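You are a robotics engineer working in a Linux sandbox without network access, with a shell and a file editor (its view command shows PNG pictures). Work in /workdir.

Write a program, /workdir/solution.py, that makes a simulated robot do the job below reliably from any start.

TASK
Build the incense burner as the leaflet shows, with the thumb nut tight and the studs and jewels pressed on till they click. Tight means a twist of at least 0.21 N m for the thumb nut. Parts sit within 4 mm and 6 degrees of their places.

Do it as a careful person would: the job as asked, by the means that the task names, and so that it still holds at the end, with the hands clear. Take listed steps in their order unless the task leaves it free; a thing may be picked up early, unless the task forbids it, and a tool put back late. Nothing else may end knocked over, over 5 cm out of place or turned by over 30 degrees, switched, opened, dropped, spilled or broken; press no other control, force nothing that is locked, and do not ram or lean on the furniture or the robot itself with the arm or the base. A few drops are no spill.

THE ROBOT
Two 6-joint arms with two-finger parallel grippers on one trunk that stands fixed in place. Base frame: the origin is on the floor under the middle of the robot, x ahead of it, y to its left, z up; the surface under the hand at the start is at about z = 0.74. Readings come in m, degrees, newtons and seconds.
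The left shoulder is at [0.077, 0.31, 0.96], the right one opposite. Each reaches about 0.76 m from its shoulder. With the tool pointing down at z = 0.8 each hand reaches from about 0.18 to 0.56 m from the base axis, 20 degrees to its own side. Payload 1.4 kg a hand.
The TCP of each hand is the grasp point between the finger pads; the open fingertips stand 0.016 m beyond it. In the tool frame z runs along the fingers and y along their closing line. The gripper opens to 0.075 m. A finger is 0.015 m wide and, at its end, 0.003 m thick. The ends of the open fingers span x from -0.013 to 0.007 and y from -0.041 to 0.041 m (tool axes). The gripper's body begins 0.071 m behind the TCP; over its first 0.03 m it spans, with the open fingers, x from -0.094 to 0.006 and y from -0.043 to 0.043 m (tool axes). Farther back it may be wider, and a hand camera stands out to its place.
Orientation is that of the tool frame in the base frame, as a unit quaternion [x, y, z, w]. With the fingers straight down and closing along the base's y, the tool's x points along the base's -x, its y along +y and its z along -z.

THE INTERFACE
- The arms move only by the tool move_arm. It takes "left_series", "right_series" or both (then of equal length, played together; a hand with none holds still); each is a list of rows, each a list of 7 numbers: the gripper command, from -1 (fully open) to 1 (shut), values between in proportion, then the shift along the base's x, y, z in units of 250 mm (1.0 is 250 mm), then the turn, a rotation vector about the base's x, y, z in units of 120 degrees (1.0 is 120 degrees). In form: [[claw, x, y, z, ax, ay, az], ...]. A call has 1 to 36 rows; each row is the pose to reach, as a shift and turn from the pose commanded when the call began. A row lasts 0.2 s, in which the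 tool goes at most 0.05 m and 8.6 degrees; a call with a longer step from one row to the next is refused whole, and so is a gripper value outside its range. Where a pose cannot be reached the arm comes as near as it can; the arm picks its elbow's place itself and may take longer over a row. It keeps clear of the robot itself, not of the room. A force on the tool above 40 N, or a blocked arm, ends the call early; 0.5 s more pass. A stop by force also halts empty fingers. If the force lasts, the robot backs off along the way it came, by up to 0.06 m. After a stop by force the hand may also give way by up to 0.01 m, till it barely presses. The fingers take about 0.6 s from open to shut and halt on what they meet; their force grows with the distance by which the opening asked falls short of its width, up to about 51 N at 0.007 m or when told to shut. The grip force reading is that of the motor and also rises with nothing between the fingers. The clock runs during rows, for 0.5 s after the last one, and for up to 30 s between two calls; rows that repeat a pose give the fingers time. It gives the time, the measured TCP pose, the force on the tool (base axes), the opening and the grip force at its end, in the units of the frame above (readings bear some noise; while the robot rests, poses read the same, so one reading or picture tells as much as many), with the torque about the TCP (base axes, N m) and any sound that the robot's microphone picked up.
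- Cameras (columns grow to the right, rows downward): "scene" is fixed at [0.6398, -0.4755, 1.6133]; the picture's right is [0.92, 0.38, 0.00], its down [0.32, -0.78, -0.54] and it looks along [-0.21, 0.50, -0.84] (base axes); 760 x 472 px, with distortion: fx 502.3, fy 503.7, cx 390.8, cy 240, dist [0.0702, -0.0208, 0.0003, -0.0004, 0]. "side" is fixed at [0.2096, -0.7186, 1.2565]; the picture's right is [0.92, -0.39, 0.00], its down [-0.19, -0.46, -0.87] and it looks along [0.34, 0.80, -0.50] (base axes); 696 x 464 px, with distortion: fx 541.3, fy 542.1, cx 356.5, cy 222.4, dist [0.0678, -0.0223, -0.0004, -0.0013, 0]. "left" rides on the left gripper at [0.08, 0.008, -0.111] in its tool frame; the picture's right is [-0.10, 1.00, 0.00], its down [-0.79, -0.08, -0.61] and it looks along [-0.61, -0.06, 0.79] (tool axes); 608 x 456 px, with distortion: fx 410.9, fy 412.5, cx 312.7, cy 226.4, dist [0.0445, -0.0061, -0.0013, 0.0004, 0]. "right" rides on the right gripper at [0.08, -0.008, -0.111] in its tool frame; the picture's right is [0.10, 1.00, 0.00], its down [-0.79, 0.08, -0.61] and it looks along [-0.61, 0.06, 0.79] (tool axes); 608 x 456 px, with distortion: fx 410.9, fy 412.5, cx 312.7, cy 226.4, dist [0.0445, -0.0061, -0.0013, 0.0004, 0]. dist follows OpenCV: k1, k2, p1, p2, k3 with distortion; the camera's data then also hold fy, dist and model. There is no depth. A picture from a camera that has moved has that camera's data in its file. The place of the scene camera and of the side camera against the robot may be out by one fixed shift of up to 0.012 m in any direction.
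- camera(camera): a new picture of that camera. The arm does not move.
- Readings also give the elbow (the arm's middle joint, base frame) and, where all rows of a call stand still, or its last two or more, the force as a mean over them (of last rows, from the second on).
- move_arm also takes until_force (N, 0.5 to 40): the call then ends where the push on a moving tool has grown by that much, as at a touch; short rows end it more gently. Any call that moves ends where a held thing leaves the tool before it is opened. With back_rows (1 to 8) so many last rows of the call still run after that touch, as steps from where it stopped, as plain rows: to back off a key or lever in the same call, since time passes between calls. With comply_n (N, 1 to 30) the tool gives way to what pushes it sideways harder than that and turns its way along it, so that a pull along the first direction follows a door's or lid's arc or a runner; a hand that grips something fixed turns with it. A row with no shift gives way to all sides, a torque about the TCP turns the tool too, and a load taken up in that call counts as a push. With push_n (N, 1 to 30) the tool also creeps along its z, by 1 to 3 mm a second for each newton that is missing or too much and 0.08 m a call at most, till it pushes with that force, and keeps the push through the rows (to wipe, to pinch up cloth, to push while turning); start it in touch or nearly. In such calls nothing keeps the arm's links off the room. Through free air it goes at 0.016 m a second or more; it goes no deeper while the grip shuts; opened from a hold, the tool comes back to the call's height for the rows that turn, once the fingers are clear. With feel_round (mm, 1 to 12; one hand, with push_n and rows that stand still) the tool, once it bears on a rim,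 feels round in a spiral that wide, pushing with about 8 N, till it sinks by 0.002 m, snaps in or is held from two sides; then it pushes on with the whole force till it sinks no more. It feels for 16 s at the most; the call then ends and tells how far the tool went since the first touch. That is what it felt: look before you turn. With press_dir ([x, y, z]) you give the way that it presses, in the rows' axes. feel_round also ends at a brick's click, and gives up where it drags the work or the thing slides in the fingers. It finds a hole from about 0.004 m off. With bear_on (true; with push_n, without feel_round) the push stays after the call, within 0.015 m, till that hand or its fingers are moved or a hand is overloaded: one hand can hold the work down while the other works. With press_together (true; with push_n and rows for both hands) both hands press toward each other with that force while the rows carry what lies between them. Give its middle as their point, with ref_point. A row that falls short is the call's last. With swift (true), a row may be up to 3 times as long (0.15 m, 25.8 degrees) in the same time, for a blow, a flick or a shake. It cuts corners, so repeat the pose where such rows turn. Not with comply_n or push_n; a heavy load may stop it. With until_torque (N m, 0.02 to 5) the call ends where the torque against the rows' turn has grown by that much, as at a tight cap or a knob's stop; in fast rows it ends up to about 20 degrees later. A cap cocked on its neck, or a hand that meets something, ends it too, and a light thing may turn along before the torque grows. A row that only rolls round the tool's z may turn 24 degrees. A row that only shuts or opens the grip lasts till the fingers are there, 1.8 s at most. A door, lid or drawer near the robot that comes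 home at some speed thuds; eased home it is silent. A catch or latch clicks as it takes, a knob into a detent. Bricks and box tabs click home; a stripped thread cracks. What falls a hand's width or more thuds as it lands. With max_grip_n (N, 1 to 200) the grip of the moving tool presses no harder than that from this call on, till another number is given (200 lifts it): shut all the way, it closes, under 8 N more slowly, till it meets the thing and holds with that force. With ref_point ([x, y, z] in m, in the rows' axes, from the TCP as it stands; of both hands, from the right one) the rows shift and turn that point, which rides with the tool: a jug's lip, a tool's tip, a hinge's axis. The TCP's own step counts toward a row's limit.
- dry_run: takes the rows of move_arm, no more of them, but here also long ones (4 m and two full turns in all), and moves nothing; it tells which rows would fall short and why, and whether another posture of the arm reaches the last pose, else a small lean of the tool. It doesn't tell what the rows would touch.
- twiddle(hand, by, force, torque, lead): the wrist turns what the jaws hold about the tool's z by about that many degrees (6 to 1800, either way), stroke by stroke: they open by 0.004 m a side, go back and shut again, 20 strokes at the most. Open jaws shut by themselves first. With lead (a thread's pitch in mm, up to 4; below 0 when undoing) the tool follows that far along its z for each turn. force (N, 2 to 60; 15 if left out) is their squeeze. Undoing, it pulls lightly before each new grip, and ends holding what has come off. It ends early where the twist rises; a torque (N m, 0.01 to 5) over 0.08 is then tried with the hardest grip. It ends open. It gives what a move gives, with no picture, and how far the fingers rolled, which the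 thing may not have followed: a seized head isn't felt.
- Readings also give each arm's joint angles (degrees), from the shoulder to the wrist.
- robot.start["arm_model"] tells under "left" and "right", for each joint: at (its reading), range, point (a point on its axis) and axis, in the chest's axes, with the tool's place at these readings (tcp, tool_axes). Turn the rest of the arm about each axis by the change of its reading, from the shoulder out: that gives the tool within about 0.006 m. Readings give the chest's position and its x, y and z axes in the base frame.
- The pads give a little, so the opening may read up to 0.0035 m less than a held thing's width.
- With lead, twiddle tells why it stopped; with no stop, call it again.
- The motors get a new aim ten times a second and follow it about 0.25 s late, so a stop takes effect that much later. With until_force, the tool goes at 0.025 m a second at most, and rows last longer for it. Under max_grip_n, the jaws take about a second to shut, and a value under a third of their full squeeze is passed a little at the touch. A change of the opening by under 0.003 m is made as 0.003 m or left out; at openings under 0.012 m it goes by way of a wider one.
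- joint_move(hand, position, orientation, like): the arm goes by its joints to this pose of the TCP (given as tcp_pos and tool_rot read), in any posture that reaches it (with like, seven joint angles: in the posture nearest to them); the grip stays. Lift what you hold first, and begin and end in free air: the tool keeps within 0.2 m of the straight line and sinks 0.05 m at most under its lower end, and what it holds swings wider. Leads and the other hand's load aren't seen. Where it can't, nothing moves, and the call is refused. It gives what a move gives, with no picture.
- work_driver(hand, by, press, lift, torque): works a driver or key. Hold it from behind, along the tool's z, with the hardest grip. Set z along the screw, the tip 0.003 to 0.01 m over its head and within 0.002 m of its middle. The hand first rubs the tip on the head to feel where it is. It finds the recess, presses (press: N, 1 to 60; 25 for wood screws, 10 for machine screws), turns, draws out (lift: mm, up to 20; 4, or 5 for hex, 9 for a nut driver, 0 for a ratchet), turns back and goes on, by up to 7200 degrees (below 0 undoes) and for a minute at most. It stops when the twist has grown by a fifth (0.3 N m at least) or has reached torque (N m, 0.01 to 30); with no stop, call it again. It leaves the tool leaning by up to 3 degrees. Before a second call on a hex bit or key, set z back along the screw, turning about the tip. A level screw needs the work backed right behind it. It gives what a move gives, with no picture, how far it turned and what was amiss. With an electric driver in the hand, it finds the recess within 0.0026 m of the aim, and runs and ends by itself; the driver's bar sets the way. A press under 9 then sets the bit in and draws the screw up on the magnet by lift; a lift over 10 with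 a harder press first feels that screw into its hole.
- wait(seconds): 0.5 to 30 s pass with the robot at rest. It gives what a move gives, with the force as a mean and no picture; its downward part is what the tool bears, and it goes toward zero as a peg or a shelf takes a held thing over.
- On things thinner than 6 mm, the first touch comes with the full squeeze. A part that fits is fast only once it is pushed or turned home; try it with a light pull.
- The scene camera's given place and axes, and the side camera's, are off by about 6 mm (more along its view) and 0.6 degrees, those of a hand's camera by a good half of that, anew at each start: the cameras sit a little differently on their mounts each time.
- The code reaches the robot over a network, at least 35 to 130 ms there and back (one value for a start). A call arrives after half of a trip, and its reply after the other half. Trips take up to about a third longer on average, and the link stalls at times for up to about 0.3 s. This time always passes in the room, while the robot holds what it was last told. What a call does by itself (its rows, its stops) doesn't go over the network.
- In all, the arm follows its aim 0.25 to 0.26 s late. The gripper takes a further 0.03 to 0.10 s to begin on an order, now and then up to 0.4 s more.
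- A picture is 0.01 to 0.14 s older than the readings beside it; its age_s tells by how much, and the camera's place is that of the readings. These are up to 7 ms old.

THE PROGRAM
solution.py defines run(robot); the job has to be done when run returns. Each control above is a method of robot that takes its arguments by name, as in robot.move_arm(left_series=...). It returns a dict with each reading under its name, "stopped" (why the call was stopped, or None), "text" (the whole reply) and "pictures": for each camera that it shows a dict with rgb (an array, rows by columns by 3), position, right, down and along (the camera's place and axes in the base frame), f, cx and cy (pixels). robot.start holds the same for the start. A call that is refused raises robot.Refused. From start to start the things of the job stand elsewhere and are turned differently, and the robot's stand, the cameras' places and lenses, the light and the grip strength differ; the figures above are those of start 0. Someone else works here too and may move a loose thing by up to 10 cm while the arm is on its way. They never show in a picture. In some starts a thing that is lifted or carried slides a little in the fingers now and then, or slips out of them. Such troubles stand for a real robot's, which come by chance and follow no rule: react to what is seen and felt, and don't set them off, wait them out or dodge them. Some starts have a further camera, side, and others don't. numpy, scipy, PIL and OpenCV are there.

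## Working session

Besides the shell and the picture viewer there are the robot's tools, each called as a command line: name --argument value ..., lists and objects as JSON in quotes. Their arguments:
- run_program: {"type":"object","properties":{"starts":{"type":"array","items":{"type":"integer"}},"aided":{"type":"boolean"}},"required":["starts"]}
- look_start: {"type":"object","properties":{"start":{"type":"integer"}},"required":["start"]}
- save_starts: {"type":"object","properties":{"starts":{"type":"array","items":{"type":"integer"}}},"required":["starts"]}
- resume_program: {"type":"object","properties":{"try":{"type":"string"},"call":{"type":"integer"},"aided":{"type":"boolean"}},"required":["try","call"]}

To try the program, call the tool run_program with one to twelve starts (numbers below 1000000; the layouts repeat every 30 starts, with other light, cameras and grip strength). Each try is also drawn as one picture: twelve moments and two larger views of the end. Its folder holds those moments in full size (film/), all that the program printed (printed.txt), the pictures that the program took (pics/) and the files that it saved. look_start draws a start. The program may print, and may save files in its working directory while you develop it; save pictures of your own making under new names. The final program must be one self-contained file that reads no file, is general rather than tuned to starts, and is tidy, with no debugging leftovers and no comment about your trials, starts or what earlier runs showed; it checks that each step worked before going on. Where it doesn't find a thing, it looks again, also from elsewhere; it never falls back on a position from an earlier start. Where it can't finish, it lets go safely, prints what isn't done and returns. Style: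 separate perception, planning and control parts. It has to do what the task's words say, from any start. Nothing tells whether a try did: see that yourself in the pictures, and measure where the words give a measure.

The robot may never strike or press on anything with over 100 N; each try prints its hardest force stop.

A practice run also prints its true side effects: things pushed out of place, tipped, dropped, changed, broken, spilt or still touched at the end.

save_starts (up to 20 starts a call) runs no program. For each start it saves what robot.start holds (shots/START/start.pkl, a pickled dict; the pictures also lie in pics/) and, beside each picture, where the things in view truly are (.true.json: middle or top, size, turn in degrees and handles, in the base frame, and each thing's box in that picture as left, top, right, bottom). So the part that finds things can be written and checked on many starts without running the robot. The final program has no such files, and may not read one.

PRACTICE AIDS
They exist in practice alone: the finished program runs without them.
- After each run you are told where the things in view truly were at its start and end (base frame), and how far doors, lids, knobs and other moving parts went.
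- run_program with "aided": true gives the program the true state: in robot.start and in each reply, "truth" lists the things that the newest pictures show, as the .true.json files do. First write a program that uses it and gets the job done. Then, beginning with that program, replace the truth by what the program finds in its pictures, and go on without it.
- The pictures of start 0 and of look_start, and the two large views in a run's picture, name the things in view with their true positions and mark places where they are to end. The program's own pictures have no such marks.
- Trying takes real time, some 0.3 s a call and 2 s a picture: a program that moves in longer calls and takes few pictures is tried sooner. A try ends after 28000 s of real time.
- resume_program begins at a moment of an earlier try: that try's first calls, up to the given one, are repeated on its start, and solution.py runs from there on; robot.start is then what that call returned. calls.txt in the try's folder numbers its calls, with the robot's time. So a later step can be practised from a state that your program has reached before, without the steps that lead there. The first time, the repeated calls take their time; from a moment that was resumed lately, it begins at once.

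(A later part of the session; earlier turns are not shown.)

```bash
cd /workdir && cat src/d_robot.py src/e_picture.py
```

```text
# =============================================================================
# The robot's model
# =============================================================================

SIDES = {'left': 1, 'right': -1}
OTHER = {'left': 'right', 'right': 'left'}
FULL_GAP = 75 * MM
FINGERTIP = 16 * MM

# Joints: base turn, shoulder, elbow, wrist pitch, wrist yaw, wrist roll.
JOINT_LOW = np.array([-100.0, -60, 22, -88, -80, -118])
JOINT_HIGH = np.array([100.0, 118, 172, 88, 80, 118])
SHOULDER_OUT, UPPER_ARM, WRIST_LINK = 0.02, 0.264, 0.074
FOREARM, FOREARM_KINK = math.hypot(0.245, 0.06), math.atan2(0.06, 0.245)
WRIST_TO_TCP = np.array([0.044, 0.0, 0.1663])
LINK_MASSES = np.array([0.0, 1.2, 0.85, 0.46, 0.35, 0.6])
JOINT_STIFFNESS = np.array([80.0, 80, 80, 10, 10, 10])  # N m per radian of the motors
JOINT_SAG = np.array([0.04, 0.04, 0.06, 0.5, 0.8, 0.5])  # degrees per N m behind the encoders

# What a hand's camera sees of one finger's outline; y counts from the pad.
FINGER_OUTLINE = np.array([(-31.1, 0.8, -13.0), (-5.6, -0.2, 15.0), (5.5, 0.15, 16.3), (6.3, 2.6, 16.7),
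                           (6.35, 7.5, -11.3), (6.5, 20.7, -43.4)]) * MM
FINGER_BASE = np.array([(6, 2, -71), (6, 25, -71), (6, 24, -52), (-60, 2, -55), (-60, 24, -58)]) * MM


def arm_base(side):
    return np.array([0.06, 0.3 * SIDES[side], 0.96])


def joints_from_reading(side, angles):
    sign = -SIDES[side]
    return np.array([sign * angles[0], angles[1], angles[3], angles[4], sign * (90 - angles[5]), sign * angles[6]])


def arm_chain(side, joints):
    """The tool's pose, a point on each joint's axis, and those axes."""
    turn, shoulder, elbow, pitch, yaw, roll = np.radians(joints)
    out = np.array([math.cos(turn), math.sin(turn), 0.0])
    across = np.array([-out[1], out[0], 0.0])

    def leaning(angle):
        return out * math.sin(angle) + UP * math.cos(angle)

    link, link_up = leaning(shoulder + elbow + pitch), leaning(shoulder + elbow + pitch - math.pi / 2)
    points = np.cumsum([arm_base(side), out * SHOULDER_OUT, leaning(shoulder) * UPPER_ARM,
                        leaning(shoulder + elbow - FOREARM_KINK) * FOREARM, link * WRIST_LINK, 0 * UP], 0)
    z, level_y = link * math.cos(yaw) + across * math.sin(yaw), across * math.cos(yaw) - link * math.sin(yaw)
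    tool = np.eye(4)
    tool[:3, 0] = level_y * math.sin(roll) - link_up * math.cos(roll)
    tool[:3, 1] = level_y * math.cos(roll) + link_up * math.sin(roll)
    tool[:3, 2] = z
    tool[:3, 3] = points[5] + tool[:3, :3] @ WRIST_TO_TCP
    return tool, points, np.array([UP, across, across, across, link_up, z])


def tool_pose(side, joints):
    return arm_chain(side, joints)[0]


def arm_jacobian(side, joints):
    tool, points, axes = arm_chain(side, joints)
    return np.concatenate([np.cross(axes, tool[:3, 3] - points), axes], 1).T


def solve_joints(side, tool, margin=0.0):
    """Joint angles for a tool pose, or None if they come nearer than `margin` to a limit."""
    x, y, z = tool[:3, 3] - tool[:3, :3] @ WRIST_TO_TCP - arm_base(side)
    turn = math.atan2(y, x)
    c, s = math.cos(turn), math.sin(turn)
    sideways = tool[1, :3] * c - tool[0, :3] * s
    yaw = math.asin(max(-1.0, min(1.0, sideways[2])))
    roll = math.atan2(sideways[0], sideways[1])
    dip = math.atan2(-tool[2, 2], tool[0, 2] * c + tool[1, 2] * s)
    reach, rise = math.hypot(x, y) - SHOULDER_OUT - WRIST_LINK * math.cos(dip), z + WRIST_LINK * math.sin(dip)
    cosine = (reach ** 2 + rise ** 2 - UPPER_ARM ** 2 - FOREARM ** 2) / (2 * UPPER_ARM * FOREARM)
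    if abs(cosine) > 1:
        return None
    bend = math.acos(cosine)
    shoulder = math.atan2(reach, rise) - math.atan2(FOREARM * math.sin(bend), UPPER_ARM + FOREARM * cosine)
    elbow = bend + FOREARM_KINK
    joints = np.degrees([turn, shoulder, elbow, dip + math.pi / 2 - shoulder - elbow, yaw, roll])
    return joints if joint_margin(joints) >= margin else None


def joint_margin(joints):
    return min((joints - JOINT_LOW).min(), (JOINT_HIGH - joints).min())


def tool_attitude(azimuth, tilt):
    """Fingers down, then swung forward by `tilt`; the camera is behind them, seen along `azimuth`."""
    return turn_z(azimuth) @ turn_y(180 - tilt)


def gravity_torques(side, joints):
    tool, points, axes = arm_chain(side, joints)
    centres = np.array([points[0], (points[1] + points[2]) / 2, (points[2] + points[3]) / 2, points[4],
                        apply(tool, [-0.044, 0, -0.136]), apply(tool, [-0.024, 0, -0.076])])
    weights = np.outer(LINK_MASSES, -9.81 * UP)
    return np.array([axes[j] @ np.cross(centres[j:] - points[j], weights[j:]).sum(0) for j in range(6)])


def _finger_balls():
    balls = []
    for z, back in ((14.8, -4.5), (11, -8), (6.5, -12), (1, -16.5), (-6, -22), (-15, -28), (-27, -36), (-43, -46),
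                    (-59, -54)):
        radius = np.interp(-z, [-16, 11, 43, 59], [1.3, 3.75, 10.3, 12])
        count = math.ceil((6.4 - radius - back) / (1.3 * radius + 2)) + 1
        balls += [(x, radius, z, radius) for x in np.linspace(6.4 - radius, back, count)]
    return np.array(balls) * MM


# The hand as balls (x, y, z, radius): one finger, then its rail, motor, and camera on its stalk.
FINGER_BALLS = _finger_balls()
PALM_BALLS = np.array([(x, y, -87, 17) for x in (-10, -33, -56, -79) for y in (-33, -11, 11, 33)]
                      + [(-44, 0, z, 35) for z in (-125, -160)]
                      + [(12, 0, -148, 11), (34, 0, -141, 11), (56, 0, -134, 11), (86, 0, -121, 28)]) * MM


def hand_balls(gap):
    finger = FINGER_BALLS + [0, gap / 2, 0, 0]
    return np.concatenate([finger, finger * [1, -1, 1, 1], PALM_BALLS])


def link_balls(points):
    """Balls round the upper arm, the forearm and the wrist."""
    centres = [a + (b - a) * u for a, b, steps in ((points[1], points[2], 4), (points[2], points[3], 5),
                                                   (points[3], points[4], 2)) for u in np.arange(1, steps + 1) / steps]
    return np.column_stack([centres, np.full(len(centres), 0.045)])


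def carried(pose, balls):
    return np.column_stack([apply(pose, balls[:, :3]), balls[:, 3]])


# =============================================================================
# Perception: pictures and outline fitting
# =============================================================================


class Picture:
    """One camera picture with its lens and its nominal place."""

    def __init__(self, name, data):
        self.name = name
        self.focal = np.array([data['f'], data.get('fy', data['f'])], float)
        self.middle = np.array([data['cx'], data['cy']], float)
        self.distortion = np.array(data.get('dist', np.zeros(5)), float)
        self.nominal = shift(*data['position'])
        u, _, vt = np.linalg.svd(np.array([data['right'], data['down'], data['along']], float).T)
        self.nominal[:3, :3] = u @ vt
        rgb = np.asarray(data['rgb'], np.float32)
        self.height, self.width = rgb.shape[:2]
        self.rgb = cv2.GaussianBlur(rgb, (0, 0), 0.7)
        self.finger_gap = None
        self.mount = None
        self.finger_masks = {}

    def project(self, points):
        """Pixels of points given in the camera's frame."""
        flat = points[..., :2] / np.maximum(points[..., 2:], 1e-3)
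        x, y = flat[..., 0], flat[..., 1]
        k1, k2, p1, p2 = self.distortion[:4]
        r2 = np.minimum(x * x + y * y, 2.0)
        radial = 1 + r2 * (k1 + k2 * r2)
        bent = np.stack([x * radial + 2 * p1 * x * y + p2 * (r2 + 2 * x * x),
                         y * radial + 2 * p2 * x * y + p1 * (r2 + 2 * y * y)], -1)
        return bent * self.focal + self.middle

    def rays(self, pixels):
        """Unit directions, in the camera's frame, through pixels."""
        rays = np.ones(np.shape(pixels)[:-1] + (3,))
        rays[..., :2] = (pixels - self.middle) / self.focal
        for _ in range(3):
            rays[..., :2] += (pixels - self.project(rays)) / self.focal
        return unit(rays)

    def contains(self, pixels, border=2):
        return ((pixels >= border) & (pixels <= [self.width - 1 - border, self.height - 1 - border])).all(-1)

    def lookup(self, image, pixels):
        columns = np.clip(pixels[..., 0] + 0.5, 0, self.width - 1).astype(int)
        return image[np.clip(pixels[..., 1] + 0.5, 0, self.height - 1).astype(int), columns]

    def mask_fingers(self, mount, gap):
        """Marks where a hand's own fingers are in its picture."""
        self.mount, self.finger_gap = mount, gap
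        for sign in (-1, 1):
            mask = np.zeros((self.height, self.width), np.uint8)
            for corners in (FINGER_OUTLINE[:5], np.concatenate([FINGER_OUTLINE[[0, 4, 5]], FINGER_BASE])):
                pixels = self.project(apply(inverse(mount), (corners + [0, gap / 2, 0]) * [1, sign, 1]))
                cv2.fillConvexPoly(mask, cv2.convexHull(np.round(pixels).astype(np.int32)), 1)
            self.finger_masks[sign] = cv2.dilate(mask, np.ones((5, 5), np.uint8)).astype(bool)

    def shows(self, points):
        """Which points of the camera's frame lie in the picture and not behind the hand."""
        pixels = self.project(points)
        shown = self.contains(pixels) & (points[..., 2] > 0.03)
        if self.mount is not None:
            local, eye = apply(self.mount, points), self.mount[:3, 3]
            sight = local - eye
            shown &= sight[..., 2] > -0.68 * sight[..., 0]
            for sign, mask in self.finger_masks.items():
                between = (sign * local[..., 1] < self.finger_gap / 2 + 0.5 * MM) & (local[..., 2] < 0.04)
                between &= sign * (0.85 * local[..., 1] + 0.15 * eye[1]) < self.finger_gap / 2 - 0.5 * MM
                shown &= between | ~self.lookup(mask, pixels)
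        return shown

    def edge_strength(self, pixels, normals, offsets):
        """Contrast across edges, at offsets along their normals; a change of hue counts extra."""
        step = offsets[1] - offsets[0]
        pad = max(1, round(1 / step))
        reach = offsets[0] + step * np.arange(-pad, len(offsets) + pad)
        sideways = normals[:, ::-1] * [1, -1]
        line = (pixels[:, None] + normals[:, None] * reach[:, None]).astype(np.float32)
        colour = sum(cv2.remap(self.rgb, line + (sideways[:, None] * k).astype(np.float32), None, cv2.INTER_LINEAR,
                               borderMode=cv2.BORDER_REPLICATE) for k in (-1.2, 0, 1.2)) / 3
        return contrast(colour[:, :-2 * pad], colour[:, 2 * pad:], colour.mean((1, 2))[:, None])


def contrast(before, after, brightness):
    change, hue = after - before, unit(after + before + 4)
    lighter = np.einsum('...k,...k->...', change, hue)
    other = np.maximum(np.einsum('...k,...k->...', change, change) - lighter ** 2, 0)
    return np.sqrt(lighter ** 2 + 12 * other) / (brightness + 30)


class Outline:
    """Edge points of a model, as a picture should show them, and how they move with the model's pose."""

    def __init__(self, picture, pose, points, tangents, outward):
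        placed = apply(pose, points)
        self.pixels = picture.project(placed)
        slopes = (picture.project(placed[:, None] + np.eye(3) * 1e-5) - self.pixels[:, None]) / 1e-5
        along = unit(np.einsum('nk,nkj->nj', tangents @ pose[:3, :3].T, slopes))
        self.normals = along[:, ::-1] * [1, -1]
        by_shift = np.einsum('nkj,nj->nk', slopes, self.normals)
        swelling = np.sign(np.einsum('nk,nk->n', by_shift, outward @ pose[:3, :3].T))
        self.jacobian = np.column_stack([by_shift, np.cross(placed - pose[:3, 3], by_shift), swelling])

    def match(self, picture, reach):
        """For each point, the offset of the edge that answers to it, and a weight from 0 to 1."""
        offsets = np.arange(-reach - 1, reach + 1.01, 0.5)
        strength = picture.edge_strength(self.pixels, self.normals, offsets)
        left, middle, right = strength[:, :-2], strength[:, 1:-1], strength[:, 2:]
        peaks = middle * ((middle >= left) & (middle > right))
        best = (peaks / (peaks + 0.5) * np.exp(-0.5 * (offsets[1:-1] / (0.6 * reach)) ** 2)).argmax(1)
        a, b, c, peak = (v[np.arange(len(best)), best] for v in (left, middle, right, peaks))
        between = np.clip(0.5 * (a - c) / np.minimum(a - 2 * b + c, -1e-9), -0.5, 0.5)
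        return offsets[1:-1][best] + 0.5 * between, peak ** 2 / (peak ** 2 + 0.15 ** 2)


class Fit:
    """A pose in a camera's frame at which a model's outline lies on the picture's edges."""

    INDEPENDENT_POINTS = 30
    PIXEL_NOISE = 0.5
    SWELLING = 0.35

    def __init__(self, picture, outline_at, start, prior, covariance, reaches=(7, 5, 3, 2, 2)):
        self.pose, self.support, self.count = start, 0.0, 0
        self.information, self.pull = np.zeros((6, 6)), np.zeros(6)
        stiffness = np.zeros((7, 7))
        stiffness[:6, :6], stiffness[6, 6] = np.linalg.inv(covariance), self.SWELLING ** -2
        swelling = 0.0
        for number, reach in enumerate(reaches):
            if number in (0, len(reaches) - 2):
                model = outline_at(self.pose)
                self.count = len(model[0])
            if self.count < 12:
                return
            self.outline = Outline(picture, self.pose, *model)
            offsets, weights = self.outline.match(picture, reach)
            jacobian = self.outline.jacobian
            away = np.append(twist_between(prior, self.pose), 0)
            step = np.append(np.zeros(6), swelling)
            share = min(1.0, self.INDEPENDENT_POINTS / (weights.sum() + 1e-6)) / self.PIXEL_NOISE ** 2
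            for scale in (reach / 2, reach / 3, reach / 4):
                misses = offsets - jacobian @ step
                trust = share * weights / (1 + (misses / scale) ** 2)
                normal, pull = jacobian.T @ (jacobian * trust[:, None]), jacobian.T @ (offsets * trust)
                step = np.linalg.solve(normal + stiffness, pull - stiffness @ away)
            self.pose, swelling = twisted(self.pose, step[:6]), step[6]
        self.misses, self.weights = offsets - jacobian @ step, weights
        self.support = float(np.mean(weights * np.exp(-0.5 * (self.misses / 0.9) ** 2)))
        coupling = normal[:6, 6] / (normal[6, 6] + stiffness[6, 6])
        self.information = normal[:6, :6] - np.outer(coupling, normal[6, :6])
        self.pull = pull[:6] - coupling * pull[6] - self.information @ step[:6]
        away = twist_between(prior, self.pose)
        self.surprise = math.sqrt(away @ stiffness[:6, :6] @ away)
        self.merit = self.support - 0.003 * self.surprise ** 2


def edge_maps(picture, low, high, tolerance):
    """For eight edge directions, how well a patch of the picture shows such an edge near each pixel."""
    patch = picture.rgb[low[1]:high[1], low[0]:high[0]]
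    hue = unit(patch + 2).astype(np.float32)
    slopes = [cv2.Sobel(patch, cv2.CV_32F, *order, scale=0.25) for order in ((1, 0), (0, 1))]
    lighter = [np.einsum('ijk,ijk->ij', s, hue) for s in slopes]
    scale = (cv2.blur(patch, (9, 9)).mean(2) + 30) ** 2
    xx, xy, yy = ((12 * np.einsum('ijk,ijk->ij', slopes[i], slopes[j]) - 11 * lighter[i] * lighter[j]) / scale
                  for i, j in ((0, 0), (0, 1), (1, 1)))
    power = np.sqrt((xx - yy) ** 2 + 4 * xy ** 2) + 1e-9
    clear = power / (power + 0.15 ** 2)
    window = np.ones((2 * int(tolerance / 2) + 1,) * 2, np.uint8)
    maps = np.zeros((8, patch.shape[0] + 2, patch.shape[1] + 2), np.float32)
    for k in range(8):
        agreement = ((xx - yy) * math.cos(k * math.pi / 4) + 2 * xy * math.sin(k * math.pi / 4)) / power
        near = cv2.dilate(clear * np.maximum(agreement, 0) ** 3, window)
        maps[k, 1:-1, 1:-1] = cv2.GaussianBlur(near, (0, 0), 0.5 * tolerance)
    return maps


def search_outline(picture, model, pose, covariance, wanted=3, sigmas=3.0):
    """Poses, within the prior's spread, at which the model's outline lies best on edges."""
    picked = np.linspace(0, len(model[0]) - 1, min(len(model[0]), 90)).astype(int)
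    points, tangents, outward = (column[picked] for column in model)
    outline = Outline(picture, pose, points, tangents, outward)
    root = np.linalg.cholesky(covariance)
    flow = np.stack([picture.project(apply(twisted(pose, 0.01 * twist), points)) - outline.pixels
                     for twist in root.T], -1) / 0.01
    _, singular, basis = np.linalg.svd(flow.mean(0))
    sliding, bending = basis[:2], basis[2:]
    _, amplitude, mix = np.linalg.svd((flow @ bending.T).reshape(-1, 4) / math.sqrt(len(points)), False)
    bending = mix @ bending

    def lattice(sizes, cell):
        axes = [np.arange(-int(sigmas * s / cell), int(sigmas * s / cell) + 1) * cell / max(s, 1e-9) for s in sizes]
        nodes = np.stack(np.meshgrid(*axes), -1).reshape(-1, len(sizes))
        return nodes[np.linalg.norm(nodes, axis=1) <= sigmas]

    tolerance = 1.5
    while True:
        slides, bends = lattice(singular, tolerance) @ sliding, lattice(amplitude, 1.3 * tolerance) @ bending
        if len(slides) * len(bends) < 15000:
            break
        tolerance *= 1.25
    shifts, shapes = slides @ flow.mean(0).T, outline.pixels + np.einsum('njk,bk->bnj', flow, bends)
    limit = np.array([picture.width, picture.height])
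    low = np.clip(shapes.min((0, 1)) + shifts.min(0) - 4, 0, limit - 4).astype(int)
    high = np.clip(shapes.max((0, 1)) + shifts.max(0) + 5, low + 4, limit).astype(int)
    maps = edge_maps(picture, low, high, tolerance)
    bins = np.round(np.arctan2(outline.normals[:, 1], outline.normals[:, 0]) * 8 / math.pi).astype(int) % 8
    scores = np.empty((len(bends), len(slides)))
    for i, pixels in enumerate(shapes):
        cells = np.clip(pixels + shifts[:, None] - low + 1.5, 0, high - low + 1).astype(int)
        scores[i] = maps[bins, cells[..., 1], cells[..., 0]].mean(1)
    scores -= 0.004 * ((bends ** 2).sum(1)[:, None] + (slides ** 2).sum(1))
    found, top = [], scores.max()
    while len(found) < wanted and scores.max() > max(0.75 * top, 0.05):
        i, j = np.unravel_index(scores.argmax(), scores.shape)
        found.append(twisted(pose, root @ (bends[i] + slides[j])))
        alike = np.sqrt(((shapes - shapes[i]) ** 2).sum(2).mean(1)) < 2.2 * tolerance
        scores[np.ix_(alike, np.linalg.norm(shifts - shifts[j], axis=1) < 2.2 * tolerance)] = -1
    return found


def fit_outline(picture, outline_at, pose, covariance, rounds=3):
    """The best fit of a model near a prior pose, or None if too little of it is in view."""
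    best, centre, region = None, pose, covariance
    for _ in range(rounds):
        model = outline_at(centre)
        starts = search_outline(picture, model, centre, region) if len(model[0]) >= 12 else []
        fits = [Fit(picture, outline_at, start, pose, covariance) for start in starts]
        fit = max((f for f in fits if f.support > 0), key=lambda f: f.merit, default=None)
        if fit is None or (best is not None and fit.merit < best.merit + 0.015):
            break
        best, centre = fit, fit.pose
        slopes = fit.outline.jacobian[:, :6]
        region = np.linalg.inv(np.linalg.inv(covariance) + slopes.T @ slopes / len(slopes) / 1.2 ** 2)
    return best


def find_mount(shots, nominal):
    """A hand camera's place in the tool's frame, from pictures of the fingers at known gaps."""
    def finger_edges(gap):
        corners = FINGER_OUTLINE[0 if gap > 0.05 else 2:] + [0, gap / 2, 0]
        lines = [along_polyline(corners * [1, sign, 1], 2.8 * MM) for sign in (-1, 1)]
        points, tangents = (np.concatenate(column) for column in zip(*lines))
        return lambda pose: (points, tangents, 0 * points)

    pose = inverse(nominal)
    covariance = lever(pose[:3, 3]) @ np.diag(spread([3, 2.5, 4], 0.25) ** 2) @ lever(pose[:3, 3]).T
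    for picture, gap in shots:
        fit = fit_outline(picture, finger_edges(gap), pose, covariance)
        if fit is not None and fit.support > 0.45:
            pose, covariance = fit.pose, np.linalg.inv(np.linalg.inv(covariance) + fit.information)
    return inverse(pose)
```

```bash
cd /workdir && cat src/f_detect.py src/g_belief.py
```

```text
# =============================================================================
# Perception: finding parts on the table
# =============================================================================

WORK_AREA = np.array([[0.14, -0.64], [0.84, 0.78]])

# Where each material lies in (log red/green, log blue/green), counted from the table's colour.
MATERIAL_CHROMA = {
    TABLE: [(-0.2, 0.06), (0.03, 0.03), (0.02, -0.05), (-0.2, -0.15)],
    BRASS: [(0.12, -0.36), (0.22, -1.6), (1.0, -1.6), (0.52, -0.62), (0.3, -0.42)],
    WOOD: [(0.36, -0.1), (0.58, -0.12), (0.8, -0.5), (0.68, -0.48), (0.5, -0.24)],
    CREAM: [(0.24, -0.16), (0.33, -0.16), (0.5, -0.48), (0.38, -0.46), (0.2, -0.27)],
    RED: [(0.75, 0.1), (2.4, 0.4), (2.4, -0.6), (0.95, -0.45)],
    GREY: [(0.14, 0.03), (0.3, 0.03), (0.3, -0.07), (0.14, -0.05)],
}

# How a part may lie: the angle of its axis from the vertical; the later ones only after a fall.
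USUAL_TILTS = {'stud': (145, 90)}
FALLEN_TILTS = {'stud': (63,), 'jewel': (90, 128, 180), 'band': (90,), 'bead': (45, 90), 'neck': (45, 180),
                'capital': (40, 139, 180), 'nut': (40, 90, 180), 'body': (96.3, 180), 'liner': (62, 180),
                'grate': (127, 180), 'lid': (58, 119)}


def _likeness_table():
    layers = []
    for corners in MATERIAL_CHROMA.values():
        outside = np.ones((300, 300), np.uint8)
        cv2.fillPoly(outside, [np.round((np.array(corners) + [0.5, 2.0]) * 100).astype(np.int32)], 0)
        layers.append(np.exp(-0.5 * (cv2.distanceTransform(outside, cv2.DIST_L2, 5) / 4.5) ** 2))
    return np.stack(layers, -1)


LIKENESS = _likeness_table()


def resting(shape, tilt, yaw):
    """The pose of a part that lies on the table with its middle over the origin."""
    pose = turn_z(yaw) @ turn_y(tilt)
    middle = apply(pose, shape.centre)
    return moved(pose, [-middle[0], -middle[1], TABLE_Z - apply(pose, shape.edges[:, 0])[:, 2].min()])


def lying_spread(shape, pose, shift_mm, turn_deg):
    """Covariance of a part that lies on the table; the spin of an upright round part does not count."""
    spins = shape.period or abs(pose[2, 2]) < 0.98
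    return np.diag(spread([shift_mm, shift_mm, 0.2], [0.15, 0.15, turn_deg if spins else 0.1]) ** 2)


class TableView:
    """What a picture shows of the table top, in terms of materials."""

    DIRECTIONS = np.array([[math.cos(a), math.sin(a)] for a in np.arange(12) * math.pi / 6])

    def __init__(self, picture, camera, blocked):
        self.picture, self.camera = picture, camera
        self.pixels = np.stack(np.meshgrid(np.arange(picture.width), np.arange(picture.height)), -1)
        self.rays = cv2.resize(picture.rays(self.pixels[::4, ::4] + 1.5), (picture.width, picture.height))
        ground = self.ground(self.rays)
        self.open = picture.shows(apply(inverse(camera), ground)) & ~blocked
        self.within = ((ground[..., :2] > WORK_AREA[0]) & (ground[..., :2] < WORK_AREA[1])).all(-1)
        logs = np.log(picture.rgb + 6)
        chroma = logs[..., ::2] - logs[..., 1:2]
        sample = chroma[self.open & self.within & (chroma[..., 0] < -0.07) & (np.abs(chroma[..., 1]) < 0.2)][::7]
        table = np.zeros(2)
        if len(sample) > 100:
            table = np.median(sample[sample[:, 0] < np.percentile(sample[:, 0], 15) + 0.08], 0)
        cells = np.clip((chroma - table + [0.505, 2.005]) * 100, 0, 299).astype(int)
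        self.likeness = LIKENESS[cells[..., 1], cells[..., 0]]
        glare = 0.8 * (picture.rgb[..., 0] > 240)
        for material in (BRASS, CREAM, GREY):
            self.likeness[..., material] = np.maximum(self.likeness[..., material], glare)
        red, brass = self.likeness[..., RED], self.likeness[..., BRASS]
        self.gem = np.maximum(red, brass * cv2.dilate(red, np.ones((15, 15), np.uint8)))

    def ground(self, rays, level=TABLE_Z):
        sight = rays @ self.camera[:3, :3].T
        return self.camera[:3, 3] + sight * (level - self.camera[2, 3]) / np.minimum(sight[..., 2:], -0.02)

    def to_pixels(self, points):
        return self.picture.project(apply(inverse(self.camera), points))

    def material(self, shape, tilt):
        return self.gem if shape.name == 'jewel' and tilt < 45 else self.likeness[..., shape.solids[0].colour]

    def colour_scores(self, material, clouds):
        """For each placed cloud: is it filled with the material, and is there bare table round it?"""
        pixels = self.to_pixels(clouds)
        hull = np.take_along_axis(pixels, (pixels @ self.DIRECTIONS.T).argmax(1)[..., None], 1)
        middle = (hull.max(1, keepdims=True) + hull.min(1, keepdims=True)) / 2
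        border = np.concatenate([hull, (hull + np.roll(hull, 1, 1)) / 2], 1) - middle
        rings = ((material, np.concatenate([0.82 * border, 0.55 * border], 1)),
                 (self.likeness[..., TABLE], 1.12 * border + 2.5 * unit(border)))
        score = 1.0
        for image, offsets in rings:
            valid = self.picture.lookup(self.open, middle + offsets)
            total = (self.picture.lookup(image, middle + offsets) * valid).sum(1)
            score = score * total / np.maximum(valid.sum(1), 0.65 * valid.shape[1])
        return score

    def colour_score(self, shape, pose):
        material = self.material(shape, angle_between(pose[:3, 2], UP))
        return float(self.colour_scores(material, apply(pose, shape.bulk)[None])[0])

    def places(self, shape, rest, rays):
        """The shifts that bring a resting part's bulk onto each ray."""
        cloud = apply(rest, shape.bulk)
        middle = (cloud.min(0) + cloud.max(0)) / 2
        return self.ground(rays, middle[2]) - middle

    def proposals(self, shape, tilt, wanted):
        """Pairs of a resting pose and a ray on which the colours suggest a part of this shape."""
        material = self.material(shape, tilt)
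        seeds = self.pixels[self.open & self.within & (cv2.blur(material, (9, 9)) > 0.15)]
        rays = self.picture.lookup(self.rays, seeds)
        cells = np.round(self.ground(rays)[:, :2] / (min(shape.radius, 0.05) / 5)) @ [1, 4096]
        rays = rays[np.unique(cells, return_index=True)[1]]
        span = shape.period if tilt in (0, 180) else 360
        yaws = np.arange(0, span or 1, 90 if shape.size < 0.02 else 15)
        found = []
        for yaw in yaws if len(rays) else ():
            rest = resting(shape, tilt, yaw)
            places = self.places(shape, rest, rays)
            scores = self.colour_scores(material, places[:, None] + apply(rest, shape.bulk))
            found += [(scores[i], rest, rays[i], places[i]) for i in np.flatnonzero(scores > 0.3)]
        kept = []
        for entry in sorted(found, key=lambda e: -e[0]):
            if len(kept) < wanted and all(norm(entry[3] - other[3]) > shape.radius for other in kept):
                kept.append(entry)
        return [entry[1:3] for entry in kept]

    def bare(self, points):
        """Which points lie where the picture shows nothing but table."""
        local = apply(inverse(self.camera), points)
        clear = self.open & (self.likeness[..., TABLE] > 0.6)
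        return self.picture.shows(local) & self.picture.lookup(clear, self.picture.project(local))

    def cover(self, shape, pose):
        """Takes a part that has been recognised out of the search."""
        mask = np.zeros(self.open.shape, np.uint8)
        for hull in shape.hulls:
            cv2.fillConvexPoly(mask, cv2.convexHull(self.to_pixels(apply(pose, hull)).astype(np.int32)), 1)
        self.open &= cv2.dilate(mask, np.ones((5, 5), np.uint8)) == 0


# =============================================================================
# Perception: where everything is, as one Kalman filter over a tree of frames
# =============================================================================


class Frame:
    """Something with an uncertain pose in its parent's frame; the room has no frame of its own."""

    def __init__(self, parent, local):
        self.parent, self.local = parent, local

    @property
    def pose(self):
        return self.local if self.parent is None else self.parent.pose @ self.local

    def sensitivity(self):
        return np.eye(6)

    def correct(self, change):
        self.local = twisted(self.local, change)

    def rides_on(self, frame):
        return self is frame or (self.parent is not None and self.parent.rides_on(frame))


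class Thing(Frame):
    def __init__(self, shape, pose):
        super().__init__(None, pose)
        self.shape, self.name = shape, shape.name
        self.evidence = self.closest_look = 0.0

    @property
    def middle(self):
        return apply(self.pose, self.shape.centre)


class Hand(Frame):
    """The true tool frame: the joints' readings plus unknown offsets and the sag under gravity."""

    def __init__(self, side):
        super().__init__(Frame(None, shift(*arm_base(side))), np.eye(4))
        self.side, self.gap = side, FULL_GAP
        self.joints, self.offsets = np.zeros(6), np.zeros(6)

    def bend(self, joints):
        return self.offsets + JOINT_SAG * gravity_torques(self.side, joints)

    def read(self, joints):
        self.joints, self.true_joints = joints, joints + self.bend(joints)
        self.local = moved(tool_pose(self.side, self.true_joints), -arm_base(self.side))

    def sensitivity(self):
        return arm_jacobian(self.side, self.true_joints)

    def correct(self, change):
        self.offsets = self.offsets + np.degrees(change)
        self.read(self.joints)

    @property
    def stand(self):
        """Carries the arm's model to where the arm truly stands."""
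        return self.parent.local @ shift(*-arm_base(self.side))

    def pose_at(self, joints):
        return self.stand @ tool_pose(self.side, joints + self.bend(joints))

    def joints_for(self, pose, margin=0.0):
        """The readings at which the tool truly has this pose, or None if it is out of reach."""
        joints = solve_joints(self.side, inverse(self.stand) @ pose, -10)
        if joints is None or joint_margin(joints - self.offsets) < margin:
            return None
        return joints - self.bend(joints - self.offsets)

    def balls(self, joints=None, gap=None):
        tool, points, _ = arm_chain(self.side, self.true_joints + (0 if joints is None else joints - self.joints))
        hand = carried(tool, hand_balls(self.gap if gap is None else gap))
        return carried(self.stand, np.concatenate([hand, link_balls(points)]))


class Belief:
    def __init__(self):
        self.frames, self.covariance = [], np.zeros((0, 0))

    def _slot(self, frame):
        first = 6 * self.frames.index(frame)
        return slice(first, first + 6)

    def add(self, frame, covariance):
        self.frames.append(frame)
        self.covariance = np.pad(self.covariance, (0, 6))
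        self.loosen(frame, covariance)
        return frame

    def remove(self, frame):
        slot = self._slot(frame)
        self.covariance = np.delete(np.delete(self.covariance, slot, 0), slot, 1)
        self.frames.remove(frame)

    def loosen(self, frame, covariance):
        self.covariance[self._slot(frame), self._slot(frame)] += covariance

    def reset(self, frame, parent, local, covariance):
        self.remove(frame)
        frame.parent, frame.local = parent, local
        self.add(frame, covariance)

    def _jacobian(self, frame, point):
        """How the twist of a frame, taken about a point in the room's axes, depends on the state."""
        jacobian = np.zeros((6, len(self.covariance)))
        while frame is not None:
            axes = np.eye(3) if frame.parent is None else frame.parent.pose[:3, :3]
            jacobian[:, self._slot(frame)] = lever(point - frame.pose[:3, 3]) @ twist_axes(axes) @ frame.sensitivity()
            frame = frame.parent
        return jacobian

    def _relative(self, frame, base):
        pose, base_pose = frame.pose, np.eye(4) if base is None else base.pose
        jacobian = self._jacobian(frame, pose[:3, 3]) - self._jacobian(base, pose[:3, 3])
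        return inverse(base_pose) @ pose, twist_axes(base_pose[:3, :3].T) @ jacobian

    def expect(self, frame, base):
        """The pose of one frame in another, with its covariance."""
        pose, jacobian = self._relative(frame, base)
        return pose, jacobian @ self.covariance @ jacobian.T

    def observe(self, frame, base, pose, information, pull=0.0):
        """Takes in a measurement of one frame's pose in another."""
        applied = np.zeros(len(self.covariance))
        for _ in range(3):
            expected, jacobian = self._relative(frame, base)
            shared = self.covariance @ jacobian.T
            gain = shared @ np.linalg.inv(np.eye(6) + information @ jacobian @ shared)
            change = gain @ (information @ (twist_between(expected, pose) + jacobian @ applied) + pull)
            for each, step in zip(self.frames, (change - applied).reshape(-1, 6)):
                each.correct(step)
            applied = change
        self.covariance -= gain @ information @ shared.T
        self.covariance = (self.covariance + self.covariance.T) / 2

    def attach(self, frame, parent):
        """Lets a frame ride on another one from now on, where it is."""
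        local, jacobian = self._relative(frame, parent)
        slot = self._slot(frame)
        self.covariance[slot] = jacobian @ self.covariance
        self.covariance[:, slot] = self.covariance @ jacobian.T
        frame.parent, frame.local = parent, local
```

```bash
cd /workdir && cat src/h_world.py dev/load.py dev/survey_test.py; ls dev runs start0 start0/pics
```

```text
def behind_balls(eye, points, balls):
    """Which points are hidden from the eye by any of the balls."""
    sight, centres = points - eye, balls[:, :3] - eye
    length = np.linalg.norm(sight, axis=1, keepdims=True)
    along = (sight / length) @ centres.T
    return (((centres ** 2).sum(1) - along ** 2 < balls[:, 3] ** 2) & (along > 0) & (along < length)).any(1)


class World:
    """The arms, the cameras, the things and the table, as far as the pictures have shown them."""

    CELL = 0.01
    MODEL_ERROR = np.diag(spread(0.25, 0.15) ** 2)

    def __init__(self):
        self.belief = Belief()
        self.hands = {side: Hand(side) for side in SIDES}
        for hand in self.hands.values():
            self.belief.add(hand.parent, np.diag(spread([8, 8, 3.5], 0.6) ** 2))
            self.belief.add(hand, np.diag(np.radians([0.3, 0.5, 0.5, 2.9, 1.7, 2.5]) ** 2))
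        self.cameras, self.candidates, self.things = {}, [], []
        axes = [np.arange(low, high, self.CELL) for low, high in WORK_AREA.T]
        self.cells = np.stack(np.meshgrid(*axes, [TABLE_Z], indexing='ij'), -1)[:, :, 0]
        self.seen_bare = np.zeros(self.cells.shape[:2], int)

    def read_arm(self, side, joints, gap):
        hand = self.hands[side]
        travel = min(1.0, np.abs(joints - hand.joints).max() / 40)
        hand.gap = gap
        hand.read(joints)
        self.belief.loosen(hand, travel * np.eye(6) * math.radians(0.12) ** 2)
        self.belief.loosen(hand.parent, travel * np.diag(spread(0.6, 0) ** 2))

    def add_camera(self, picture, mount=None):
        if mount is None:
            frame, sigmas = Frame(None, picture.nominal), spread(8, 0.6)
        else:
            frame, sigmas = Frame(self.hands[picture.name], mount), spread(0.15, 0.03)
        self.cameras[picture.name] = self.belief.add(frame, np.diag(sigmas ** 2))

    def named(self, name):
        return [thing for thing in self.things if thing.name == name]

    def missing(self):
        return [name for name, count in COUNTS.items() if len(self.named(name)) < count]

    def _other_arms(self, picture):
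        return np.concatenate([hand.balls() for side, hand in self.hands.items() if side != picture.name])

    def _outline_source(self, picture, shape, others):
        """A function from a pose in the camera's frame to those edges of the shape that are in sight."""
        camera, balls = self.cameras[picture.name].pose, self._other_arms(picture) + [0, 0, 0, 1.2 * MM]
        eye = camera[:3, 3]

        def outline_at(pose):
            model = shape.outline(inverse(pose)[:3, 3])
            points = apply(camera @ pose, model[0])
            seen = picture.shows(apply(pose, model[0])) & ~behind_balls(eye, points, balls)
            lifted = points + unit(eye - points) * 1.5 * MM
            for other in others:
                near = seen & behind_balls(eye, eye + 2 * (points - eye), np.append(other.middle, other.shape.size)[None])
                if near.any():
                    to_other = inverse(other.pose)
                    seen[near] = ~other.shape.hides(apply(to_other, eye), apply(to_other, lifted[near]))
            return [column[seen] for column in model]
        return outline_at

    def fit(self, picture, thing, doubt=0.0, pose=None):
        """Fits a thing's outline near its expected pose, or near `pose`; `doubt` is in the room's axes."""
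        camera = self.cameras[picture.name]
        expected, covariance = self.belief.expect(thing, camera)
        if pose is not None:
            expected = inverse(camera.pose) @ pose
        if picture.shows(apply(expected, thing.shape.cloud)).mean() < 0.25:
            return None
        axes = twist_axes(camera.pose[:3, :3].T)
        others = [other for other in self.things if other is not thing]
        return fit_outline(picture, self._outline_source(picture, thing.shape, others), expected,
                           covariance + axes @ (doubt + self.MODEL_ERROR) @ axes.T)

    def accept(self, picture, thing, fit):
        soften = np.linalg.inv(np.eye(6) + fit.information @ self.MODEL_ERROR / 4)
        pose = thing.shape.alike(fit.pose, inverse(self.cameras[picture.name].pose) @ thing.pose)
        self.belief.observe(thing, self.cameras[picture.name], pose, soften @ fit.information, soften @ fit.pull)

    def track(self, picture, thing, least=0.45):
        """Updates a thing from a picture; tells whether it was seen where it should be."""
        fit = self.fit(picture, thing)
        if fit is None or fit.merit < least:
            return False
        self.accept(picture, thing, fit)
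        return True

    def table_view(self, picture):
        camera = self.cameras[picture.name].pose
        blocked = np.zeros((picture.height, picture.width), np.uint8)
        for *centre, radius in carried(inverse(camera), self._other_arms(picture)):
            if centre[2] > 0.6 * norm(centre):
                pixel = picture.project(np.array(centre))
                cv2.circle(blocked, (int(pixel[0]), int(pixel[1])), int(picture.focal[0] * radius / centre[2] + 3), 1, -1)
        return TableView(picture, camera, blocked > 0)

    def _examine(self, picture, view, shape, rest, ray):
        """Fits a proposal's outline; gives its score and the fit."""
        camera = self.cameras[picture.name]
        loosely_turned = shape.size < 0.02 and abs(rest[2, 2]) < 0.98
        best = 0.0, None
        for turn in (0, 90, 180, 270) if loosely_turned else (0,):
            turned = turn_z(turn) @ rest
            trial = Thing(shape, moved(turned, view.places(shape, turned, ray)))
            self.belief.add(trial, lying_spread(shape, turned, 100, 22 if loosely_turned else 7))
            pose, covariance = self.belief.expect(trial, camera)
            self.belief.remove(trial)
            information = np.linalg.inv(covariance + self.MODEL_ERROR)
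            information[:3, :3] += (np.eye(3) - np.outer(ray, ray)) / (shape.radius / 9 + 1 * MM) ** 2
            others = [other for other in self.things if norm(other.middle - trial.middle) > 0.8 * other.shape.size + 0.01]
            fit = fit_outline(picture, self._outline_source(picture, shape, others), pose, np.linalg.inv(information), 2)
            if fit is not None:
                score = fit.merit * math.sqrt(view.colour_score(shape, view.camera @ fit.pose))
                best = max(best, (score, fit), key=lambda entry: entry[0])
        return best

    def _enter(self, picture, shape, score, fit):
        """Books a recognised part, as a known one if one lies there."""
        camera = self.cameras[picture.name]
        pose, look = camera.pose @ fit.pose, picture.focal[0] * shape.radius / norm(fit.pose[:3, 3])
        for thing in self.candidates:
            if thing.shape is shape and thing.parent is None:
                expected, covariance = self.belief.expect(thing, camera)
                away = twist_between(expected, shape.alike(fit.pose, expected))
                if norm(away[:3]) < 3 * math.sqrt(np.trace(covariance[:3, :3])) + shape.radius + 5 * MM:
                    break
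        else:
            thing = self.belief.add(Thing(shape, pose), lying_spread(shape, pose, 50, 20))
            self.candidates.append(thing)
            away, covariance = np.zeros(6), 0
        agrees = away @ np.linalg.solve(covariance + np.diag(spread(1.5, 2) ** 2), away) < 25
        if not thing.evidence or (not agrees and look > 0.7 * thing.closest_look):
            self.lay(thing, pose, 50, 20)
            agrees = True
        if agrees:
            self.accept(picture, thing, fit)
        thing.evidence += score ** 3 * min(look, 25)
        thing.closest_look = max(thing.closest_look, look)

    def lay(self, thing, pose, shift_mm, turn_deg):
        """Takes a thing to lie on the table, in the resting pose that is nearest to `pose`."""
        shape, tilt = thing.shape, angle_between(pose[:3, 2], UP)
        tilt = min(USUAL_TILTS.get(shape.name, (0,)) + FALLEN_TILTS.get(shape.name, ()), key=lambda t: abs(t - tilt))
        rest = resting(shape, tilt, heading(pose[:3, 0] if tilt in (0, 180) else pose[:3, 2]))
        rest = shape.alike(moved(rest, apply(pose, shape.centre) * [1, 1, 0]), pose)
        self.belief.reset(thing, None, rest, lying_spread(shape, rest, shift_mm, turn_deg))

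    def _choose_things(self):
        """Keeps the best-attested candidates that neither overlap nor exceed the kit's counts."""
        self.things = []
        for thing in sorted(self.candidates, key=lambda t: (t.parent is None, -t.evidence)):
            overlaps = thing.parent is None and any(
                other.parent is None and norm((other.middle - thing.middle)[:2])
                < 0.7 * (min(other.shape.high[:2]) + min(thing.shape.high[:2])) for other in self.things)
            if not overlaps and len(self.named(thing.name)) < COUNTS[thing.name]:
                self.things.append(thing)

    def forget(self, thing):
        self.candidates.remove(thing)
        self.belief.remove(thing)
        self._choose_things()

    def drop_vanished(self, view):
        """Forgets loose things in whose place the picture shows bare table."""
        for thing in [t for t in self.candidates if t.parent is None and t.name != 'foot']:
            _, covariance = self.belief.expect(thing, self.cameras[view.picture.name])
            certain = np.trace(covariance[:3, :3]) < (0.7 * thing.shape.radius) ** 2
            if certain and view.bare((apply(thing.pose, thing.shape.cloud) * 3 + thing.middle) / 4).mean() > 0.9:
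                self.forget(thing)

    def detect(self, picture, fallen=()):
        """Finds the parts that lie on the table; those named in `fallen` may lie any way up."""
        view, camera = self.table_view(picture), self.cameras[picture.name]
        unexplained = view.open.copy()
        for thing in self.things:
            if thing.parent is not None and apply(inverse(view.camera), thing.middle)[2] > 2 * thing.shape.size:
                view.cover(thing.shape, thing.pose)
        proposals = [(shape, rest, ray) for name, shape in SHAPES.items()
                     for tilt in USUAL_TILTS.get(name, (0,)) + (FALLEN_TILTS.get(name, ()) if name in fallen else ())
                     for rest, ray in view.proposals(shape, tilt, COUNTS[name] + 2)
                     if sum(t.parent is not None for t in self.named(name)) < COUNTS[name]]
        while proposals:
            poses = [moved(rest, view.places(shape, rest, ray)) for shape, rest, ray in proposals]
            colours = np.array([view.colour_score(p[0], pose) for p, pose in zip(proposals, poses)])
            first = np.argmax((colours > 0.35) * (colours + 4 * np.array([p[0].radius for p in proposals])))
            if colours[first] <= 0.35:
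                break
            shape, _, ray = proposals[first]
            cone = 0.7 * shape.radius / norm(poses[first][:3, 3] - view.camera[:3, 3])
            rivals = [i for i, p in enumerate(proposals) if norm(p[2] - ray) < cone and colours[i] > 0.72 * colours[first]]
            (score, fit), shape = max(((self._examine(picture, view, *proposals[i]), proposals[i][0]) for i in rivals),
                                      key=lambda entry: entry[0][0])
            proposals = [p for i, p in enumerate(proposals) if i not in rivals and colours[i] > 0.2]
            if score > 0.45:
                view.cover(shape, view.camera @ fit.pose)
                self._enter(picture, shape, score, fit)
                self._choose_things()
                view.camera = camera.pose
        view.open = unexplained
        self.drop_vanished(view)

    def map_table(self, picture):
        self.seen_bare += self.table_view(picture).bare(self.cells)


import glob,pickle,time,sys
for f in sorted(glob.glob('/workdir/src/*.py')): exec(compile(open(f).read(),f,'exec'))
np.set_printoptions(precision=2,suppress=True,linewidth=200)
def entries(run):
    for t,c,r,l in pickle.load(open(f'/workdir/runs/{run}/log.pkl','rb')):
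        p=Picture(c,r['pictures'][c]);p.raw=r['pictures'][c]['rgb'];p.tag=t;p.l=l;p.run=run
        if c in SIDES:
            p.tool=pose_from_reading(l[c+'_tcp_pos'],l[c+'_tool_rot']);p.q=joints_from_reading(c,l[c+'_joint angles'])
            p.mask_fingers(inverse(p.tool)@p.nominal,l[c+'_finger_gap'])
        yield p
def draw(p,pix,sc=3,pad=12,size=None,cols=None):
    lo=np.maximum(pix.min(0)-pad,0).astype(int);hi=np.minimum(pix.max(0)+pad,[p.width,p.height]).astype(int)
    if size: sc=size/max(hi-lo)
    im=(255*(np.clip(p.rgb[lo[1]:hi[1],lo[0]:hi[0],::-1],0,255)/255.)**.65).astype(np.uint8)
    im=cv2.resize(im,None,fx=sc,fy=sc,interpolation=cv2.INTER_CUBIC)
    for i,u in enumerate((pix-lo+.5)*sc-.5): cv2.circle(im,(int(u[0]*16),int(u[1]*16)),14,(0,255,0) if cols is None or cols[i] else (0,0,255),-1,cv2.LINE_AA,4)
    return im
def sheet(ims,cols,out='/workdir/dev/v.png'):
    h=max(i.shape[0] for i in ims); w=max(i.shape[1] for i in ims)
    ims=[cv2.copyMakeBorder(i,0,h-i.shape[0],0,w-i.shape[1],0) for i in ims]
    while len(ims)%cols: ims.append(np.zeros_like(ims[0]))
    cv2.imwrite(out,np.vstack([np.hstack(ims[i:i+cols]) for i in range(0,len(ims),cols)]))
def label(im,t): cv2.putText(im,t,(2,12),0,.42,(0,255,255),1);return im
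RUNS6=['006_start%d'%s for s in (0,1,3,7,9,17,21,44)]
exec(open('/workdir/dev/dims.py').read())
def viewer(p,shape):
    def at(T):
        m=shape.outline(inverse(T)[:3,3]);k=p.shows(apply(T,m[0]));return [c[k] for c in m]
    return at
def true_pose(t):
    n=NAMES[t['name']];c=t['centre']
    return shift(c[0],c[1],c[2]-t['size'][2]/2 if abs(c[2]-t['size'][2]/2-.74)>.002 else .74)@turn_z(t['yaw'])
def cam_prior(p,cam,T,sd=spread(4,2.5),own=spread(1,1)):
    L=lever(T[:3,3]-p.tool[:3,3]);C=L@np.diag(sd**2)@L.T+np.diag(own**2);A=twist_axes(cam[:3,:3].T);return A@C@A.T
exec(open('dev/load.py').read())
M=pickle.load(open('dev/mounts.pkl','rb'));C=pickle.load(open('dev/campose.pkl','rb'))
def wmap(w,sc=.45):
    im=np.zeros((int(700*sc),int(1420*sc),3),np.uint8)
    im[...,1]=cv2.resize((np.minimum(w.seen_bare,3)*40).astype(np.uint8),im.shape[1::-1],interpolation=0)
    f=lambda P:((P[...,:2]-WORK_AREA[0])[...,::-1]*1000*sc).astype(np.int32)
    for t in w.candidates:
        c=(255,255,255) if t in w.things else (0,0,255)
        cv2.polylines(im,[cv2.convexHull(f(apply(t.pose,t.shape.cloud)))],True,c);cv2.putText(im,'%s%.0f'%(t.name[:4],t.evidence),tuple(f(t.middle)+4),0,.33,c)
    return im
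ims=[]
for run in RUNS6[int(sys.argv[1])::2]:
    E=list(entries(run));w=World();t0=time.time()
    for h in SIDES:
        P=[p for p in E if p.name==h];P=[p for p in P if p.finger_gap>.07][:1]+[p for p in P if .02<p.finger_gap<.06][:1]
        m=find_mount([(p,p.finger_gap) for p in P],P[0].mount);w.add_camera(P[0],m)
        e=twist_between(inverse(M[run,h]),inverse(m));pass
    P=[p for p in E if p.tag=='survey' and p.name!='side']
    for p in P:
        for h in SIDES: w.read_arm(h,solve_joints(h,pose_from_reading(p.l[h+'_tcp_pos'],p.l[h+'_tool_rot']),-20),p.l[h+'_finger_gap'])
        if p.name in SIDES: p.mask_fingers(w.cameras[p.name].local,p.finger_gap)
        else: w.add_camera(p)
        w.detect(p);w.map_table(p)
    err={}
    for t in C[run]:
        n=NAMES[t['name']];d=[x.middle-t['centre'] for x in w.named(n)]
        if d: err[n+str(len(err))]=(min(d,key=norm)[:2],t['centre'][:2])
    A=np.array([e[1] for e in err.values()]);B=np.array([e[0] for e in err.values()]);r=B-B.mean(0);a=(A-A.mean(0))[:,::-1]*[-1,1];r-=a*(a*r).sum()/(a*a).sum()
    print(run,'%.0fs'%(time.time()-t0),'missing',w.missing(),'shift',B.mean(0)/MM,{k:round(norm(v)/MM,1) for k,v in zip(err,r) if norm(v)>.0015},'weak',[(t.name,round(float(t.evidence),1)) for t in w.things if t.evidence<5],'false',[(t.name,round(float(t.evidence),1)) for t in w.candidates if t not in w.things])
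    ims.append(label(wmap(w),run));pickle.dump(w,open(f'dev/world_{run}.pkl','wb'))
sheet(ims,1,'dev/v%s.png'%sys.argv[1])
dev:
ba0.py
base0.py
campose.pkl
campose.py
col.pkl
colstat.py
dims.py
e1.py
e2.py
e3.py
e4.py
e5.py
errdata.pkl
errfield.py
errfit.py
f_1_open.png
f_1_shut.png
f_3_open.png
f_3_shut.png
fingers.py
fitdims.py
footviews.pkl
footviews.py
grid.py
kin_check.py
load.py
m0.png
m1.png
m2.png
m3.png
m4.png
mont.py
montage.py
mounts.pkl
ortho.py
reach.py
stats.py
survey_test.py
t1.py
t2.py
t3.py
t4.py
t5.py
v.png
v0.png
v1.png
v2.png
v_capital.png
v_nut.png
v_stud.png
viewplan.py
world_006_start0.pkl
world_006_start1.pkl
world_006_start17.pkl
world_006_start21.pkl
world_006_start3.pkl
world_006_start44.pkl
world_006_start7.pkl
world_006_start9.pkl

runs:
003_start0
004_start0
005_start0
006_start0
006_start1
006_start17
006_start21
006_start3
006_start44
006_start7
006_start9
007_start0
007_start1
007_start3
008_start0
009_start0

start0:
pics

start0/pics:
000_left.json
000_left.png
000_right.json
000_right.png
000_scene.json
000_scene.png
000_side.json
000_side.png
```

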